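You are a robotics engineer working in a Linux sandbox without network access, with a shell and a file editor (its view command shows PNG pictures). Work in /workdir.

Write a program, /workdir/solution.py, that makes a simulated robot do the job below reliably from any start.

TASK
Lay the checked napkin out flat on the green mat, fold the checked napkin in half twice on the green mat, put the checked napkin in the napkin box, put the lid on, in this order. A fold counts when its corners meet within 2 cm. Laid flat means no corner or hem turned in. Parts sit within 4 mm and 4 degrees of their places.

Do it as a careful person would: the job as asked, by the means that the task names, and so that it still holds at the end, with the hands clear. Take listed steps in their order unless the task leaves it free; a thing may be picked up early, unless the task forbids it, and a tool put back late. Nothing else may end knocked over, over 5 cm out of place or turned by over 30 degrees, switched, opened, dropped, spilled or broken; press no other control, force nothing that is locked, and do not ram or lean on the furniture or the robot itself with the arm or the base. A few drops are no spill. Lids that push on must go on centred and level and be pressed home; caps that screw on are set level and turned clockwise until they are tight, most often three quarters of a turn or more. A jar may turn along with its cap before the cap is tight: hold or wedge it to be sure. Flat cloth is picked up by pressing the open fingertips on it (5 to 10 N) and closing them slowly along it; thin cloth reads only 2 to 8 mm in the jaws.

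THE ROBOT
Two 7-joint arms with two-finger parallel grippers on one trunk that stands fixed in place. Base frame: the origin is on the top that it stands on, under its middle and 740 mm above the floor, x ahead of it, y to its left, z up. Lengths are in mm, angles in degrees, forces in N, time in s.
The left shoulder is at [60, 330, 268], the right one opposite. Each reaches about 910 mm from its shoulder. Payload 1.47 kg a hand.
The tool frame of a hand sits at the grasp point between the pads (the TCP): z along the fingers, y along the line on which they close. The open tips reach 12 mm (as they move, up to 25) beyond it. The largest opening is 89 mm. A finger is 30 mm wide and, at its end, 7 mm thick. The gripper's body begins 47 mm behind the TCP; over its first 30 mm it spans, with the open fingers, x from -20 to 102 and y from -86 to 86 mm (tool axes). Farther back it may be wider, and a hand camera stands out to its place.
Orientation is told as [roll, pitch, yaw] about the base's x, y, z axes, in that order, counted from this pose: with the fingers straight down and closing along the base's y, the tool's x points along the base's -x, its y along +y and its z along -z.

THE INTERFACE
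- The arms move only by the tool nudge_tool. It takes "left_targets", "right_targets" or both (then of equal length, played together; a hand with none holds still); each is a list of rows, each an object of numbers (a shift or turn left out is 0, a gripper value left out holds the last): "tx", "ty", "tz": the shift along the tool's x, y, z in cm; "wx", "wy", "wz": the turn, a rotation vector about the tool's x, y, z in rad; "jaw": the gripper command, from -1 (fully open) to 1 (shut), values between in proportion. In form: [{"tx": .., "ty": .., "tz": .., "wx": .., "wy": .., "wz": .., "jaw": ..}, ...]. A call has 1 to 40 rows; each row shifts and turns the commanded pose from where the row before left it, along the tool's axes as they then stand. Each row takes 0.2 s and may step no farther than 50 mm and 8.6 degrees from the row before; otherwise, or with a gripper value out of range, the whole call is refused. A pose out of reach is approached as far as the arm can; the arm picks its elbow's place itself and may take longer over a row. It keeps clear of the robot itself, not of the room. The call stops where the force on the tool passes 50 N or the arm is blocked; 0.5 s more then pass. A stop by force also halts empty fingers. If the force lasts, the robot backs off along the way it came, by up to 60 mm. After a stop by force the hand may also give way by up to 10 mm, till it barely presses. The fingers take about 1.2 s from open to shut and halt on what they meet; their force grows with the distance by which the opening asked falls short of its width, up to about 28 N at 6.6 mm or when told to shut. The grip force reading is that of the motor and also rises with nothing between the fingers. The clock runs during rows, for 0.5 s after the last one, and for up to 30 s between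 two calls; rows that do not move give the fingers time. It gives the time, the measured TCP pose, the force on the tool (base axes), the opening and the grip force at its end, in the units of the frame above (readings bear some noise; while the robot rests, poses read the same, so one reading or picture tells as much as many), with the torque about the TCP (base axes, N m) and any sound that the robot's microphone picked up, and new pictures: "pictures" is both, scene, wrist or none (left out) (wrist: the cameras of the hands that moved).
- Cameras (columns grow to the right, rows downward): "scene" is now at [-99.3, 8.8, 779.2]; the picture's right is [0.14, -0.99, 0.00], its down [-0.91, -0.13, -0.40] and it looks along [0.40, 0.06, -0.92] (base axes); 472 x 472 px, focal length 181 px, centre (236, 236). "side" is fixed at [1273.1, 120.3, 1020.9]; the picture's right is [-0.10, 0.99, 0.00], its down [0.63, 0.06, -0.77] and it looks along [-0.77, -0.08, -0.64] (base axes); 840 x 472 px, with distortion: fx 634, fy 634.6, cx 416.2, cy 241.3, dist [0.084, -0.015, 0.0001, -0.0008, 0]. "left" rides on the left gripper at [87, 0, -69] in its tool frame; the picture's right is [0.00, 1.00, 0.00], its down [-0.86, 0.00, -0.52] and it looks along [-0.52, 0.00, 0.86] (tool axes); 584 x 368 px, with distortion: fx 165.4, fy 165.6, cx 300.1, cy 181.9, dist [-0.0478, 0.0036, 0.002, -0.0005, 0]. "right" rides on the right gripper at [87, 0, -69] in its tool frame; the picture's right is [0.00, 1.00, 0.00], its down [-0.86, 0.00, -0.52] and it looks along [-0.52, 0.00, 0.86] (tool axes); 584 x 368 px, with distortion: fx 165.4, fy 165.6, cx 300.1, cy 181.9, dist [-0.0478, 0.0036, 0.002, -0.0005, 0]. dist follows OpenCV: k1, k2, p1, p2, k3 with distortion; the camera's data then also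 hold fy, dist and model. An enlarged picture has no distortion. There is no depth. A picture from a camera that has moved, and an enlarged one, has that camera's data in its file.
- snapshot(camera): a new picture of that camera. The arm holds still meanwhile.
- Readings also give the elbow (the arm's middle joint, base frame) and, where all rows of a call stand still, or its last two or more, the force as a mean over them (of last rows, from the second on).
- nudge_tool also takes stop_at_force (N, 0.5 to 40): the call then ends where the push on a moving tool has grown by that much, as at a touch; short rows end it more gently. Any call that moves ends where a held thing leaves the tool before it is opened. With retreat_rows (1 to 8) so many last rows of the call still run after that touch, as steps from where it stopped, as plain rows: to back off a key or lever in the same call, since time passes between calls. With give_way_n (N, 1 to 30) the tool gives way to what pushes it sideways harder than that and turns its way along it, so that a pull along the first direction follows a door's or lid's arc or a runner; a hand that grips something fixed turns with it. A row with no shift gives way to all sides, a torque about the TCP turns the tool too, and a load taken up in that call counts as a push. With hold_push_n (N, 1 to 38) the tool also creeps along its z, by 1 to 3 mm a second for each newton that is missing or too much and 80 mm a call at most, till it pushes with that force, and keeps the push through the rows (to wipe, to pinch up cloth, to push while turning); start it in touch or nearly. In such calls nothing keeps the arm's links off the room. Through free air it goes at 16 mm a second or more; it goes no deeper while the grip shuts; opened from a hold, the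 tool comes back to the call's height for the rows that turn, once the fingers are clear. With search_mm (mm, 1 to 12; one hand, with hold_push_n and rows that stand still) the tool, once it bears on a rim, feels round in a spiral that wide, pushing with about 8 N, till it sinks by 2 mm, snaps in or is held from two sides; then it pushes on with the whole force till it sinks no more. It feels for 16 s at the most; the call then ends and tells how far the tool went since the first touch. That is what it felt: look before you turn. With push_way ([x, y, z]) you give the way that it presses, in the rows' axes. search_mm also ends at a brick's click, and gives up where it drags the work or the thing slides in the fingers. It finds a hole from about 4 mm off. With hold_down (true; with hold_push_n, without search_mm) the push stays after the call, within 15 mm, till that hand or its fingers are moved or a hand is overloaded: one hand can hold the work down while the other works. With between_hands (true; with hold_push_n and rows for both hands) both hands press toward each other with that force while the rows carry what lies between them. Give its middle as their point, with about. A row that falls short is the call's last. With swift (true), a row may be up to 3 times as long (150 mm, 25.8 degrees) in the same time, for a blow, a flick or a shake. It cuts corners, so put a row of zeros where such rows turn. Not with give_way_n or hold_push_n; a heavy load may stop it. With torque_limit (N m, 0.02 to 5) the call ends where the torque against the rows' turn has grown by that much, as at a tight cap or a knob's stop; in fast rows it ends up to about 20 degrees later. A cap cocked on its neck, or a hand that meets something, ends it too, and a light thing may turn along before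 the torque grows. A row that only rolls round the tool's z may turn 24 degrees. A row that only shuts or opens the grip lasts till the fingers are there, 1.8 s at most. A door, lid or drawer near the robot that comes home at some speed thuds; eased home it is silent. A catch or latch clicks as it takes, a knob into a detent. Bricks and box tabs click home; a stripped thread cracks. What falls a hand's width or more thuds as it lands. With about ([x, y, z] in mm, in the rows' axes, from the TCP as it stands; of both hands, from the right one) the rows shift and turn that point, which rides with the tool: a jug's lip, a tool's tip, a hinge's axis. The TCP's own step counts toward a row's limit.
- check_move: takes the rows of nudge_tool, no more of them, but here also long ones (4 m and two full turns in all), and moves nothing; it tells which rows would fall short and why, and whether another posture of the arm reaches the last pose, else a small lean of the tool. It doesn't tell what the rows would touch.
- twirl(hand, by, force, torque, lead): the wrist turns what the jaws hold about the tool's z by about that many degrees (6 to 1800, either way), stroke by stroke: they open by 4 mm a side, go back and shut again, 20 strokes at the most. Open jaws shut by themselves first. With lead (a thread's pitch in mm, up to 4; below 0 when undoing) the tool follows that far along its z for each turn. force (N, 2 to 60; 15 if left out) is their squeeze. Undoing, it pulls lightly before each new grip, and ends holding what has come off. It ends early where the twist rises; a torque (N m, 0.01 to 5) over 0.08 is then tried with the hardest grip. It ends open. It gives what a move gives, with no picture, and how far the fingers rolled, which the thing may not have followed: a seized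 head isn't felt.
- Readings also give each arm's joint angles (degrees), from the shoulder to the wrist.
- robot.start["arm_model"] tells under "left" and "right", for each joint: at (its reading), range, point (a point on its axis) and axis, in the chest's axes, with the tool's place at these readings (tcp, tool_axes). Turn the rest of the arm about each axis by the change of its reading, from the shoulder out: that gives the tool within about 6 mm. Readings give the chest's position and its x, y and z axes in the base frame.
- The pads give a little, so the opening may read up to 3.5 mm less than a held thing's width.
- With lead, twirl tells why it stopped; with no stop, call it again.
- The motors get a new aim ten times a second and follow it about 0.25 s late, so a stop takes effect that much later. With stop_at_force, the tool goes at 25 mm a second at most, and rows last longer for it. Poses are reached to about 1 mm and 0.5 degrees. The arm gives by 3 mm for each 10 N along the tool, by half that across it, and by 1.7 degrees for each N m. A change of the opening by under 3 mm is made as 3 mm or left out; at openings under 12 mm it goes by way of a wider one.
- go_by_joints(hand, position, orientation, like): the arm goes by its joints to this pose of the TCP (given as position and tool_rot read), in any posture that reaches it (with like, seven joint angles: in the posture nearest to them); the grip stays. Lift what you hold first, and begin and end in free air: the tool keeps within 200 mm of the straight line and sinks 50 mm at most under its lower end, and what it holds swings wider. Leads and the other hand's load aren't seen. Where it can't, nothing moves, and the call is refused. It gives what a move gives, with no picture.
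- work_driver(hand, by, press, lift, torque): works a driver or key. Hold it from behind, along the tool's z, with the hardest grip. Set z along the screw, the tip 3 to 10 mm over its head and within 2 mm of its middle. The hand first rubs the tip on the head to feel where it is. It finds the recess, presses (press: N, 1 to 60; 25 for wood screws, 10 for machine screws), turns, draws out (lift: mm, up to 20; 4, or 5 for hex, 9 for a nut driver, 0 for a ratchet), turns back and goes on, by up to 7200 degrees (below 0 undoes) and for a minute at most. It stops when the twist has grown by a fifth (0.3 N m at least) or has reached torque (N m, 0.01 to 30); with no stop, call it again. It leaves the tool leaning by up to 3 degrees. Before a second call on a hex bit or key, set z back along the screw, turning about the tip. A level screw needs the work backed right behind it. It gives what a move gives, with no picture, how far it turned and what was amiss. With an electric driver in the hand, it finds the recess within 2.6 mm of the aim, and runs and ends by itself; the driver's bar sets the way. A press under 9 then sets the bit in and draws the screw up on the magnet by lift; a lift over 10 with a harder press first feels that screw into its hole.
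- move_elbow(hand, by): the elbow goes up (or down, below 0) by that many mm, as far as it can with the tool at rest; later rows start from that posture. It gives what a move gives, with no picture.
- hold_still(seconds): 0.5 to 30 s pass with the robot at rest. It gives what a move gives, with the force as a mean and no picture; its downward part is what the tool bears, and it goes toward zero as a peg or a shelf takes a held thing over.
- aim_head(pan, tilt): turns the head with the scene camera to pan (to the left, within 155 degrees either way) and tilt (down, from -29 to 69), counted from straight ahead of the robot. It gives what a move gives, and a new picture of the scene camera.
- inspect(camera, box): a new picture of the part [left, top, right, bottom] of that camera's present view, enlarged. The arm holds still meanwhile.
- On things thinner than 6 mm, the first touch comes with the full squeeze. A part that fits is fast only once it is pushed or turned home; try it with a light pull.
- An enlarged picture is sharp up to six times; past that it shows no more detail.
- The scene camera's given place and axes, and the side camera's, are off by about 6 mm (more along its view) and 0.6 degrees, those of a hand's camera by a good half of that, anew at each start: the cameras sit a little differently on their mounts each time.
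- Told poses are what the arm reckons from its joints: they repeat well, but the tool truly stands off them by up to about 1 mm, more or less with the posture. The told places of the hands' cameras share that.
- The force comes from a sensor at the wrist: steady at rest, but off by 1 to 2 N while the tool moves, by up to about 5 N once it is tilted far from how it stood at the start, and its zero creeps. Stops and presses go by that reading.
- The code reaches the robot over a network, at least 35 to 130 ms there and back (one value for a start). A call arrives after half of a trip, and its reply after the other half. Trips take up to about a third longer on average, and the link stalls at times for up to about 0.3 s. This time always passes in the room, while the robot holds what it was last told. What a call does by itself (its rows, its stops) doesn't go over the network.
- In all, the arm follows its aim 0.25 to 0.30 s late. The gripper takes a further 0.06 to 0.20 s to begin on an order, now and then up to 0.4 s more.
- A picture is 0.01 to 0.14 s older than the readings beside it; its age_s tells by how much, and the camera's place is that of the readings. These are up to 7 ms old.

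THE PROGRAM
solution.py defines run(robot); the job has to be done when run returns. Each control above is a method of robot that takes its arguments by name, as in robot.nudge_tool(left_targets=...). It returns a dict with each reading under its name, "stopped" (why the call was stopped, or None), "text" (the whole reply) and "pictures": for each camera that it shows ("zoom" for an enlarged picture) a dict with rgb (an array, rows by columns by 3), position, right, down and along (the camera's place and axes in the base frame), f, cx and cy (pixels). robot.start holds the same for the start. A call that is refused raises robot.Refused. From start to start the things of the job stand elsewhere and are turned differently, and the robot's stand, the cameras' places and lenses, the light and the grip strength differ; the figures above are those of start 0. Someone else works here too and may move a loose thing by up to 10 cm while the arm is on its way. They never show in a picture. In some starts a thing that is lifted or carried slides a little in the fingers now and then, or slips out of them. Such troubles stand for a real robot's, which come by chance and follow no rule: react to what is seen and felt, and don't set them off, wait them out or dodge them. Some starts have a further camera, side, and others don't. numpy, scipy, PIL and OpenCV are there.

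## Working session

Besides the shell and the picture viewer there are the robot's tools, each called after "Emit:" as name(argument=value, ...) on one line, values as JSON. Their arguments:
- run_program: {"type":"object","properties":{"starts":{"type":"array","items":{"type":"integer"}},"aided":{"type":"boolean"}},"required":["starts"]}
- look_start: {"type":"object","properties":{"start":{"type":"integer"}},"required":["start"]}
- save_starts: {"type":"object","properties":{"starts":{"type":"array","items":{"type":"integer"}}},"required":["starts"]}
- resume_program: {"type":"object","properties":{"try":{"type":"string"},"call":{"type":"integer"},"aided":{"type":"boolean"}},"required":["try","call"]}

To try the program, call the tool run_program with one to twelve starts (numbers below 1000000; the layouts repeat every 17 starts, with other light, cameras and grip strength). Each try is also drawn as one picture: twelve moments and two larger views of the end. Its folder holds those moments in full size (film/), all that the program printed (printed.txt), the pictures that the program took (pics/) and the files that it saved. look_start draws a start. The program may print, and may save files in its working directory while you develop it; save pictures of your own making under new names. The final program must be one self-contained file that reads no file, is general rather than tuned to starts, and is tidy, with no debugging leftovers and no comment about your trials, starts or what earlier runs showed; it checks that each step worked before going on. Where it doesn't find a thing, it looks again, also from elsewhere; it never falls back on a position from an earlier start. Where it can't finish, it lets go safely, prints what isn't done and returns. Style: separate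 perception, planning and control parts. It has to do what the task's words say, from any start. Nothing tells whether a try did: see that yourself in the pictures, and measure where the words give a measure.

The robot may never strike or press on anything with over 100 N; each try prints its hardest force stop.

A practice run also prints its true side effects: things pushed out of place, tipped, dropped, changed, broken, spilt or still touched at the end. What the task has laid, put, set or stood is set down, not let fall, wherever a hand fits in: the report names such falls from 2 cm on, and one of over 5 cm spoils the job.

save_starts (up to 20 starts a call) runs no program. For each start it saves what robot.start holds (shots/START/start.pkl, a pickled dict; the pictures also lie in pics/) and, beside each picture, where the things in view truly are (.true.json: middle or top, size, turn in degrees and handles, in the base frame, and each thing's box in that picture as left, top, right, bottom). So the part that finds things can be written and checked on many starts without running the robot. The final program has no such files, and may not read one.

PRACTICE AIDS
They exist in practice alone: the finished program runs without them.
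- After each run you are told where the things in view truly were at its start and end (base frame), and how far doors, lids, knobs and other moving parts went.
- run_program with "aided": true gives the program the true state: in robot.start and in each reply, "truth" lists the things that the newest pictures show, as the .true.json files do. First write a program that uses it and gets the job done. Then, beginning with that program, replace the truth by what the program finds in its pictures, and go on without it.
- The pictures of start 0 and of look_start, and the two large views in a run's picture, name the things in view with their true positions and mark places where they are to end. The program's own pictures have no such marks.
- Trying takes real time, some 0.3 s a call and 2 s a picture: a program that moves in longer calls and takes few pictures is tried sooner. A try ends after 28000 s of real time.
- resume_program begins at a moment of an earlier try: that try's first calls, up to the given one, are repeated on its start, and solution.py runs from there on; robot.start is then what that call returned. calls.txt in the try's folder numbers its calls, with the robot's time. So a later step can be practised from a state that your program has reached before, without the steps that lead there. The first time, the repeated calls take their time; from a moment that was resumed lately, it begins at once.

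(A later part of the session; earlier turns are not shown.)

View /workdir/v/m.png

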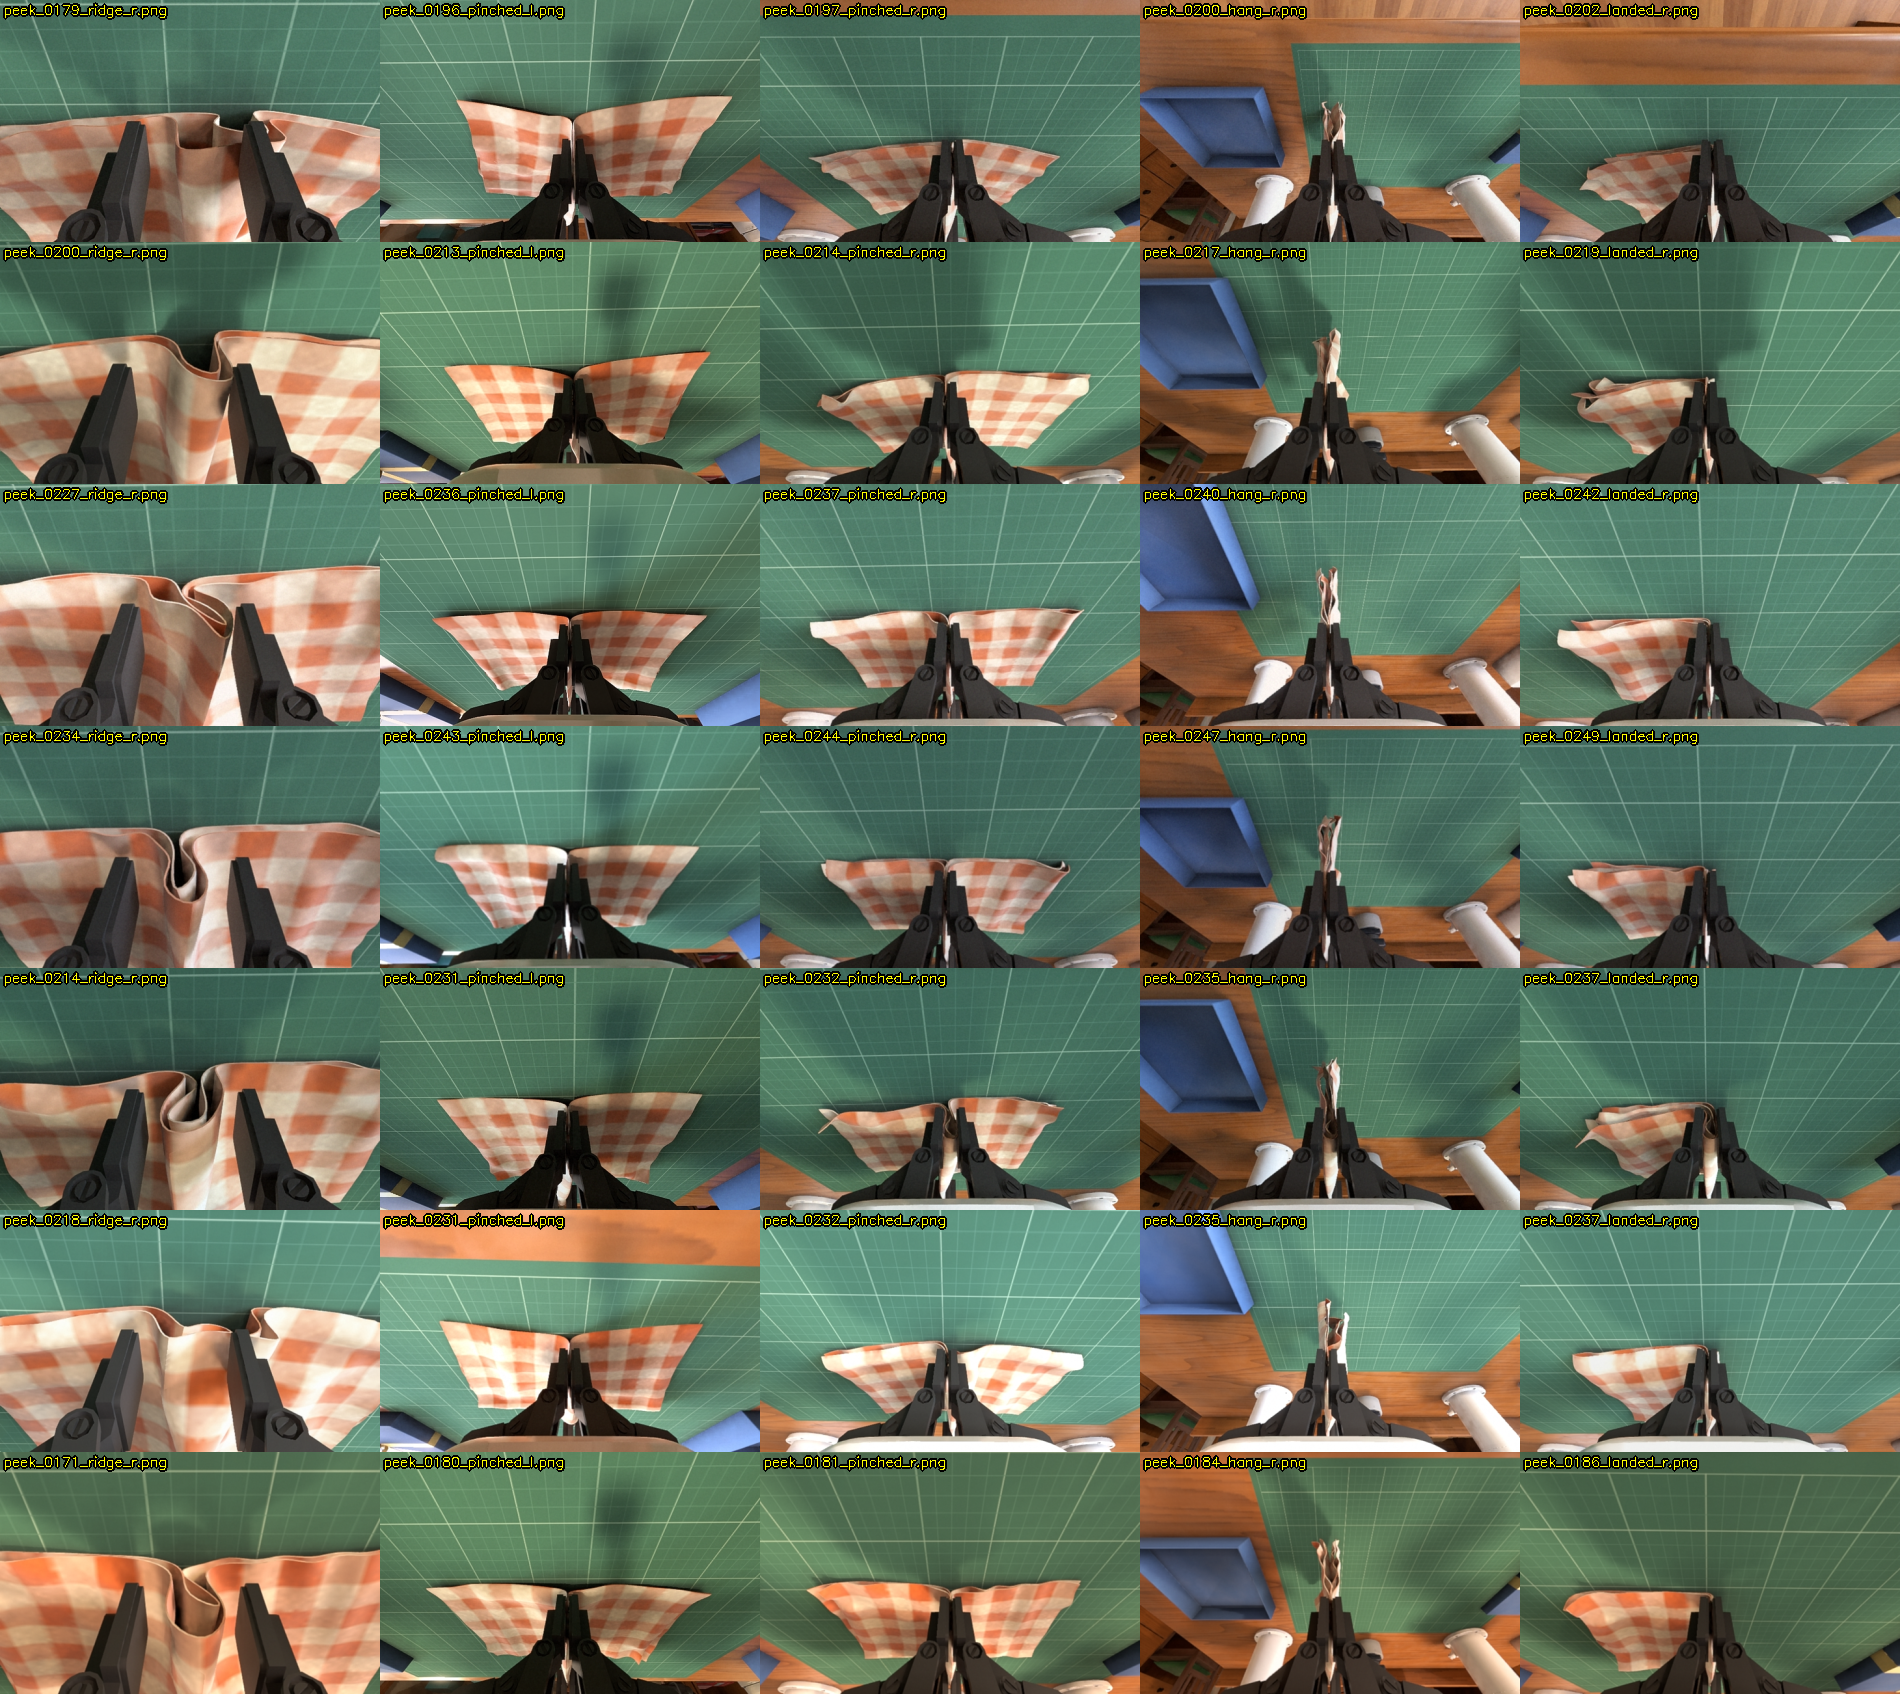

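```bash
cd /workdir; wc -l src/*.py dev/*.py | tail -70; cat src/e_job.py
```

```text
   108 src/a_base.py
   484 src/b_see.py
   662 src/c_plan.py
   226 src/d_control.py
   434 src/e_job.py
    13 dev/after.py
    55 dev/base.py
     8 dev/build.py
    16 dev/cam.py
   321 dev/ctl0.py
    19 dev/e1.py
    92 dev/e2.py
   934 dev/e27.py
    61 dev/e28.py
   145 dev/e57.py
    15 dev/e57b.py
    17 dev/e57c.py
     8 dev/ed.py
    84 dev/hook.py
    15 dev/kinks.py
    32 dev/lib.py
    21 dev/mont.py
    10 dev/pinches.py
     9 dev/t1.py
    15 dev/t2.py
    26 dev/t27.py
     7 dev/t28.py
    11 dev/t3.py
    22 dev/t33.py
    14 dev/t38.py
     5 dev/t4.py
    17 dev/t5.py
    11 dev/t6.py
    10 dev/t_f2.py
    12 dev/t_pack.py
    16 dev/t_pack2.py
    26 dev/t_tub.py
   122 dev/x23.py
    43 dev/x25.py
    80 dev/x28.py
    55 dev/x29.py
    78 dev/x30.py
    82 dev/x32.py
    94 dev/x34.py
    26 dev/x34_.py
    13 dev/x37.py
    41 dev/x39.py
   215 dev/x40.py
    27 dev/x41.py
    87 dev/x42.py
    74 dev/x43.py
    92 dev/x44.py
    10 dev/x45.py
    14 dev/x46.py
    19 dev/x47.py
    43 dev/xlib.py
    25 dev/xmid.py
  5221 total


# ======================================================================================
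# The job
# ======================================================================================

OWN_HAND = {'box': 'left', 'lid': 'right'}
STEPS = ('lay the napkin flat', 'fold it in half', 'fold it in half again', 'put it in the box', 'put the lid on')
HEAD_TURNS = ((0, 58), (25, 55), (-25, 55), (0, 40))


class Job:
    def __init__(self, robot):
        self.arms = Arms(robot)
        self.eyes = Eyes(self.arms)
        self.mat = None
        self.blocks = {}
        self.homes = {}
        self.clutter = []
        self.history = []
        self.done = 0

    # ----- looking --------------------------------------------------------------------

    def search(self, find):
        """What a finder makes of the head camera's pictures, tried with the head turned several ways."""
        self.arms.travel({})
        for pan, tilt in HEAD_TURNS:
            found = find(self.eyes.turn_head(pan, tilt))
            if found is not None:
                return found
        found = find(self.view_from('right', survey_pose(np.array([420., -60.]))))
        if found is None:
            raise GiveUp('something that the job needs is not to be seen')
        return found

    def view_from(self, hand, pose):
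        self.arms.travel({hand: pose})
        return self.eyes.snapshot(hand)

    def picture_of(self, block, hand, view):
        return self.eyes.close_up(hand, replace(block, side=block.side + 50).vertices(), view).picture

    def locate(self, name, hand, yaw=None):
        """Measures the box or the lid from straight above, following it if it has been moved."""
        for attempt in range(5):
            block = self.blocks[name]
            view = self.view_from(hand, hover_pose(hand, block.centre, 230, yaw))
            rough = find_blocks(view).get(name)
            fitted = rough and fit_block([self.picture_of(rough, hand, view)], rough, self.eyes.mounts[hand])
            if fitted:
                found = fitted[0]
            else:
                found = rough or self.search(lambda seen: find_blocks(seen).get(name))
            self.blocks[name] = replace(found, yaw=block.yaw + wrap(found.yaw - block.yaw, 90))
            DEV.note('locate', name, bool(fitted), self.blocks[name])
            if fitted and length(found.centre - block.centre) < 40:
                return self.blocks[name]
        raise Setback(f'the {name} could not be measured')

    def calibrate(self, name):
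        """Finds how a hand's camera sits on its mount, from views of a block at several turns and heights."""
        hand = OWN_HAND[name]
        for attempt in range(3):
            block = self.locate(name, hand)
            middle = easy_yaw(hand, block.centre)
            poses = [hover_pose(hand, block.centre + shift, z, middle + turn) for shift, z, turn in
                     (((50, 0), 340, 75), ((0, 0), 190, 75), ((0, 0), 190, -75), ((-40, 0), 340, -75))]
            pictures = [self.picture_of(block, hand, self.view_from(hand, pose)) for pose in poses]
            fitted = fit_block(pictures, replace(block, side=(BOX if name == 'box' else LID).side),
                               self.eyes.mounts[hand], calibrate=True, reaches=(12, 6, 3, 3))
            DEV.note('calibrate', name, fitted)
            if fitted and length(fitted[0].centre - block.centre) < 12:
                self.blocks[name], self.eyes.mounts[hand] = fitted
                return

    def survey(self):
        """Looks at the napkin from above, once nothing else is in the way; beside the mat if it is not on it."""
        for shift in ((0, 0), (-30, -120), (-30, 100)):
            pose = survey_pose(work_centre(self.mat) + shift)
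            view = self.view_from('right', pose)
            for name, block in intruders(find_blocks(view), self.blocks, self.mat).items():
                DEV.note('MOVED', name, block)
                self.blocks[name] = block
                self.park(name)
                view = self.view_from('right', pose)
            cloth = self.cloth_within('right', self.mat.low - 30, self.mat.high + 30, view)
            if cloth:
                return cloth
        box = self.blocks['box'].centre
        view = self.view_from('left', hover_pose('left', box - [60, 80], 370))
        cloth = self.cloth_within('left', np.array([150, box[1] - 330]), box + 250, view)
        if not cloth:
            raise GiveUp('the napkin is not to be seen')
        return cloth

    def cloth_within(self, hand, low, high, view=None, least=0.1):
        rim = at_height(list(itertools.product(*zip(low, high))), 0)
        cloth = find_cloth(self.eyes.close_up(hand, rim, view), self.mat, window=(low, high))
        DEV.show(cloth) if cloth else None
        return cloth if cloth and cloth.share > least else None

    # ----- box and lid ----------------------------------------------------------------

    def take(self, name, hand, grip):
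        opening = 26 if name == 'box' else 72
        self.arms.travel({hand: raised(grip)}, opening)
        self.arms.move([{hand: shifted(grip, z=32 if name == 'box' else 20)}])
        self.arms.move([{hand: grip}], step=5, stop_at_force=8)
        self.arms.wait([hand], opening=0)
        if not self.arms.holds(hand) or (self.arms.opening(hand) > 30) != (name == 'lid'):
            raise Setback(f'the grip on the {name} failed')

    def release(self, hand):
        self.arms.wait([hand], opening=min(self.arms.opening(hand) + 24, WIDE_OPEN), may_stop=True)
        self.arms.move([{hand: raised(self.arms.aim[hand])}], step=25, may_stop=True)

    def set_down(self, hand):
        """Lowers the box or the lid, if a hand still holds it, until it stands, and lets go."""
        self.arms.wait([hand], 3, may_stop=True)
        pose = self.arms.aim[hand]
        if self.arms.holds(hand) and self.arms.squeezes(hand):
            self.arms.move([{hand: pose_at(pose, 38, pose[3])}], step=3, may_stop=True, stop_at_force=3)
        self.release(hand)

    def way_to(self, name, hand, goal, cloth=None):
        """The poses of a hand that carries the box or the lid to a goal; None if there are none."""
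        others = [block.corners() for other, block in self.blocks.items() if other != name]
        route = plan_route(self.blocks[name], goal, others + self.clutter, self.mat)
        return route and plan_carry(name, self.blocks[name], route, hand, cloth)

    def carry(self, name, hand, goals, cloth=None):
        """Brings the box or the lid, just clear of the table, to the first goal within reach, and sees it there."""
        goal = next((goal for goal in goals if self.way_to(name, hand, goal, cloth)), None)
        if goal is None:
            raise GiveUp(f'there is no place for the {name}')
        for attempt in range(6):
            try:
                block = self.locate(name, hand)
                if length(block.centre - goal.centre) < 12 and abs(block.yaw - goal.yaw) < 5:
                    return
                poses = self.way_to(name, hand, goal, cloth)
                if not poses:
                    raise GiveUp(f'there is no way to carry the {name}')
                self.take(name, hand, poses[0])
                self.homes.setdefault(name, block)
                try:
                    self.arms.move([{hand: shifted(pose, z=8)} for pose in poses], step=30)
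                    self.arms.move([{hand: poses[-1]}], step=3, may_stop=True, stop_at_force=3)
                finally:
                    self.blocks[name] = carried(block, poses[0], self.arms.aim[hand])
                self.release(hand)
            except Setback as setback:
                DEV.note('SETBACK', setback)
                self.set_down(hand)
        raise GiveUp(f'the {name} could not be moved')

    def park(self, name, cloth=None):
        """Puts the box or the lid on a free place beside the work."""
        self.carry(name, OWN_HAND[name], parking_places(name, self.blocks[name], self.mat, self.clutter), cloth)

    def clear_mat(self):
        self.mat = self.search(find_mat)
        for name in OWN_HAND:
            self.blocks[name] = self.search(lambda view: find_blocks(view).get(name))
        for name in OWN_HAND:
            self.calibrate(name)
        overview = self.view_from('right', survey_pose(work_centre(self.mat)))
        self.mat = find_mat(overview) or self.mat
        DEV.note('mat', self.mat)
        for name, hand in OWN_HAND.items():
            around = self.view_from(hand, hover_pose(hand, self.blocks[name].centre, 340))
            self.clutter += find_clutter(around, self.mat, self.blocks[name])
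            DEV.note('clutter', [c.tolist() for c in self.clutter])
            self.park(name, find_cloth(overview, self.mat))

    # ----- laying flat ----------------------------------------------------------------

    def let_go(self):
        """Lowers whatever cloth the hands still hold onto the mat, opens them and lifts them clear."""
        arms, anyway = self.arms, dict(may_stop=True, guarded=False)
        holding = [hand for hand in HANDS if arms.opening(hand) < 12 and arms.holds(hand) and arms.aim[hand][2] > 45]
        empty = [hand for hand in HANDS if hand not in holding]
        if empty:
            arms.wait(empty, 2, max(30, *map(arms.opening, empty)), **anyway)
            arms.move([{hand: raised(arms.aim[hand]) for hand in empty}], **anyway)
        if holding:
            if empty:
                arms.move(plan_travel(arms.aim, {**arms.aim, empty[0]: REST[empty[0]]}), **anyway)
            middle = np.mean([arms.aim[hand][:2] for hand in holding], 0)
            shift = np.clip(middle, work_centre(self.mat) - 70, work_centre(self.mat) + 70) - middle
            over = arms.stance(holding, shift)
            arms.move([over, {hand: pose_at(pose, TIP + 12, pose[3]) for hand, pose in over.items()}], step=25, **anyway)
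            arms.wait(holding, 2, 30, **anyway)
            arms.move([{hand: raised(arms.aim[hand]) for hand in holding}], **anyway)

    def approach(self, lays, opening=None):
        """Brings the hands over the grasp of the first of the lays that the robot can carry out."""
        for lay in itertools.islice(lays, 12):
            start = lay.grasp.start
            try:
                self.arms.travel(lifted(start, FREE_HEIGHT - TIP), opening or PINCH_OPENINGS[lay.hold.kind])
            except Setback as setback:
                DEV.note('SETBACK approach', setback)
                continue
            if self.arms.reaches([start] + lay.lift() + lay.stances()):
                DEV.plan(lay)
                return lay
        raise Setback('the napkin is out of reach')

    def lay_out(self, lay):
        """Lifts the napkin by a hold, draws it taut between the hands and trails it out on the mat."""
        arms, hands = self.arms, lay.grasp.yaws
        arms.pinch(lay.grasp.start, lay.hold.kind)
        arms.move(lay.lift())
        gap = arms.stretch(lay.hold.width - 2 * INSET + 14) if len(hands) == 2 else arms.wait(hands, 3)
        DEV.note('gap', lay.grasp.gap, '->', gap)
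        arms.move(lay.stances(gap), step=25)
        if lay.hold.kind == 'hem':
            arms.smooth_out(hands, 25 * lay.course)
        else:
            arms.move([arms.stance(hands)] * 3 + [arms.stance(hands, z=40)], PINCH_OPENINGS[lay.hold.kind], step=15)
        self.history.append(lay)

    def lay_flat(self):
        """Unfolds the napkin until it lies flat on the mat, and gives it as it then lies."""
        touches = setbacks = 0
        for attempt in range(30):
            try:
                cloth = self.survey()
                DEV.stage(self, 'unfold')
                flaw = unevenness(cloth)
                if flaw <= max(touches - 2, 0) and self.mat.margin(outer_square(cloth)) > 0:
                    return cloth
                touches += flaw < 30
                holds = unfolding_holds(cloth, self.blocks, self.history)
                self.lay_out(self.approach(plan_unfolding(holds[setbacks % len(holds):], self.mat)))
                setbacks = 0
            except Setback as setback:
                DEV.note('SETBACK', setback)
                setbacks += 1
                self.let_go()
        raise GiveUp('the napkin would not lie flat')

    # ----- folding --------------------------------------------------------------------

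    def hang_and_lay(self, lay):
        """Lifts the napkin until both halves hang, trails it onto the mat and looks at it."""
        self.arms.move(lay.lift(), step=25)
        self.arms.wait(HANDS, 3)
        DEV.corners(self, lay, 'hang')
        self.arms.move(lay.stances(), step=15)
        DEV.corners(self, lay, 'landed')
        self.arms.let_fall_outward(HANDS, -lay.course)
        return self.survey()

    def fold_once(self, cloth):
        """Gives the folded napkin and the way from its hems to its crease."""
        lay = self.approach(first_folds(cloth, self.mat, self.blocks))
        DEV.corners(self, lay, 'before')
        self.arms.pinch(lay.grasp.start, 'middle')
        DEV.corners(self, lay, 'pinched')
        cloth = self.hang_and_lay(lay)
        DEV.corners(self, lay, 'end')
        DEV.stage(self, 'folded once', lay.course)
        if not is_folded(cloth, 1):
            raise Setback('the first fold is askew')
        return cloth, lay.course

    def raise_ridge(self, grasp):
        """Takes both layers of the folded napkin as a ridge, and gives the grasp as it then stands.

        A pinch takes only the top layer, but at the crease the other one is tied to it. Towing the
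        napkin from there makes both stand up at the far end too, between the other hand's fingers.
        """
        arms, (leader, at_crease), (follower, at_hems) = self.arms, *grasp.start.items()
        tow = 30 * unit(at_crease[:2] - at_hems[:2])
        arms.pinch({leader: at_crease}, 'middle')
        for height in (18, 14, 10):
            arms.move([{leader: shifted(at_crease, z=45)}], step=15)
            arms.regrip(leader, shifted(at_crease, z=height), 34)
            if arms.opening(leader) > 2.05 and not arms.wedged(leader):
                break
        arms.wait([follower], opening=40)
        arms.move([{leader: shifted(at_crease, z=38), follower: shifted(at_hems, z=20)}], step=20)
        arms.move([arms.stance(HANDS, tow)], step=8)
        DEV.shot(arms, follower, 'ridge')
        for aside, height in ((0, 18), (7, 14), (-7, 14)):
            arms.regrip(follower, shifted(at_hems, tow + aside * grasp.hold.inward, height), 40)
            if arms.opening(follower) > 2.05 and not arms.wedged(follower):
                break
        if not arms.holds(follower):
            raise Setback('the fingers are empty')
        arms.regrip(leader, shifted(at_crease, tow, height), 26)
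        return grasp.moved(tow)

    def fold_again(self, cloth, toward_crease):
        lay = self.approach(second_folds(cloth, toward_crease, self.mat, self.blocks))
        DEV.corners(self, lay, 'before')
        lay = replace(lay, grasp=self.raise_ridge(lay.grasp))
        DEV.corners(self, lay, 'pinched')
        cloth = self.hang_and_lay(lay)
        DEV.corners(self, lay, 'end')
        DEV.stage(self, 'folded twice', turned(toward_crease, lay.turn))
        if not is_folded(cloth, 2):
            raise Setback('the second fold is askew')
        return cloth, turned(toward_crease, lay.turn)

    def square_up(self, cloth, toward_crease):
        """Lets the twice folded napkin hang from its first crease, which brings its corners together."""
        lay = self.approach(squaring_lays(cloth, toward_crease, self.mat, self.blocks), BITE + 10)
        DEV.corners(self, lay, 'before')
        self.arms.scoop(lay.grasp)
        DEV.corners(self, lay, 'pinched')
        cloth = self.hang_and_lay(lay)
        DEV.corners(self, lay, 'end')
        DEV.stage(self, 'squared', lay.course)
        is_folded(cloth, 2)
        return cloth, lay.course

    # ----- packing --------------------------------------------------------------------

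    def pack(self, cloth, toward_crease):
        """Sets the box beside the folded napkin and lays the napkin into it with both hands."""
        hold = crease_hold(cloth, toward_crease)
        self.carry('box', 'left', packing_places(cloth, hold, self.blocks['box'], self.mat), cloth)
        hold = crease_hold(self.survey(), toward_crease)
        lay = self.approach(plan_packing(hold, self.blocks['box']), BITE + 10)
        DEV.corners(self, lay, 'before')
        self.arms.scoop(lay.grasp)
        DEV.corners(self, lay, 'pinched')
        self.arms.move(lay.lift(), step=30)
        DEV.corners(self, lay, 'hang')
        self.arms.move(lay.stances(), step=15)
        DEV.corners(self, lay, 'landed')
        self.arms.let_fall_outward(HANDS, -lay.course)
        box = self.locate('box', 'left')
        view = self.view_from('left', survey_pose(box.centre, 300))
        cloth = find_packed_cloth(self.eyes.close_up('left', replace(box, side=box.side + 50).vertices(), view), box)
        DEV.stage(self, 'packed', lay.course)
        DEV.show(cloth) if cloth else None
        DEV.corners(self, lay, 'end')
        if not (cloth and lies_in_box(cloth, box) and is_folded(cloth, 2)):
            raise Setback('the napkin does not lie folded in the box')

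    def fold_and_pack(self):
        for attempt in range(4):
            try:
                if self.done == 3:
                    self.park('box')
                self.done = 0
                cloth = self.lay_flat()
                self.done, self.history = 1, []
                cloth, toward_crease = self.fold_once(cloth)
                self.done = 2
                cloth, toward_crease = self.fold_again(cloth, toward_crease)
                cloth, toward_crease = self.square_up(cloth, toward_crease)
                self.done = 3
                self.pack(cloth, toward_crease)
                self.done = 4
                return
            except Setback as setback:
                DEV.note('SETBACK round', setback)
                self.let_go()
        raise GiveUp('the napkin would not stay as it was laid')

    # ----- closing the box ------------------------------------------------------------

    def lid_in_hand(self, hand, lid, grip):
        """Measures where the lid hangs in the fingers."""
        pose = self.arms.measured(hand)
        rise = pose[2] - grip[2]
        expected = replace(carried(lid, grip, pose), foot=rise, top=LID.top + rise)
        fitted = fit_block([self.eyes.snapshot(hand).picture], expected, self.eyes.mounts[hand], reaches=(14, 6, 3))
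        DEV.note('in hand', expected.centre, expected.yaw, fitted and (fitted[0].centre, fitted[0].yaw))
        return fitted[0] if fitted else expected

    def put_lid_on(self, hand):
        """Tells whether the lid went home; if it did not, it is put back on the table."""
        arms, box, lid = self.arms, self.locate('box', hand), self.locate('lid', hand)
        plan = plan_capping(lid, box, hand)
        if plan is None:
            raise Setback('the lid is out of reach')
        grip, seat = plan
        self.take('lid', hand, grip)
        route = [{hand: shifted(riding_pose(grip, lid, place), z=z)} for place, z in plan_lid_route(lid, seat, box, self.clutter, self.mat)]
        try:
            arms.move(route + route[-1:], step=25)
        finally:
            self.blocks['lid'] = carried(lid, grip, arms.aim[hand])
        over = riding_pose(arms.measured(hand), self.lid_in_hand(hand, lid, grip), seat)
        arms.move([{hand: over}])
        arms.move([{hand: pose_at(over, grip[2] + 15, over[3])}], step=3, may_stop=True, stop_at_force=6)
        for force in (8, 18):
            arms.wait([hand], 5, hold_push_n=force)
            DEV.note('skirt', arms.measured(hand)[2] - grip[2])
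        seated = arms.measured(hand)[2] - grip[2] < 25
        if not seated:
            arms.move([{hand: over}] + route[::-1], step=25)
            arms.move([{hand: grip}], step=3, may_stop=True, stop_at_force=3)
            self.blocks['lid'] = lid
        self.release(hand)
        return seated

    def close_box(self):
        """Brings the box back to where it stood and puts the lid on, handing the lid over if need be."""
        self.carry('box', 'left', [self.homes.get('box', self.blocks['box'])])
        DEV.stage(self, 'box home')
        for attempt in range(7):
            hand = next((h for h in HANDS[::-1] if plan_capping(self.blocks['lid'], self.blocks['box'], h)), None)
            try:
                if hand is None:
                    self.carry('lid', 'right', relay_places(self.blocks['lid'], self.blocks['box'], self.mat))
                elif self.put_lid_on(hand):
                    self.done = 5
                    return
            except Setback as setback:
                DEV.note('SETBACK lid', setback)
                self.set_down(hand or 'right')
        raise GiveUp('the lid would not go on')


def run(robot):
    job = Job(robot)
    try:
        job.clear_mat()
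        job.fold_and_pack()
        job.close_box()
        job.arms.travel({})
    except (Setback, GiveUp) as reason:
        DEV.note('TROUBLE', reason)
        job.let_go()
        if job.done < len(STEPS):
            print(f'Not done: {", ".join(STEPS[job.done:])}; {reason}.')
```

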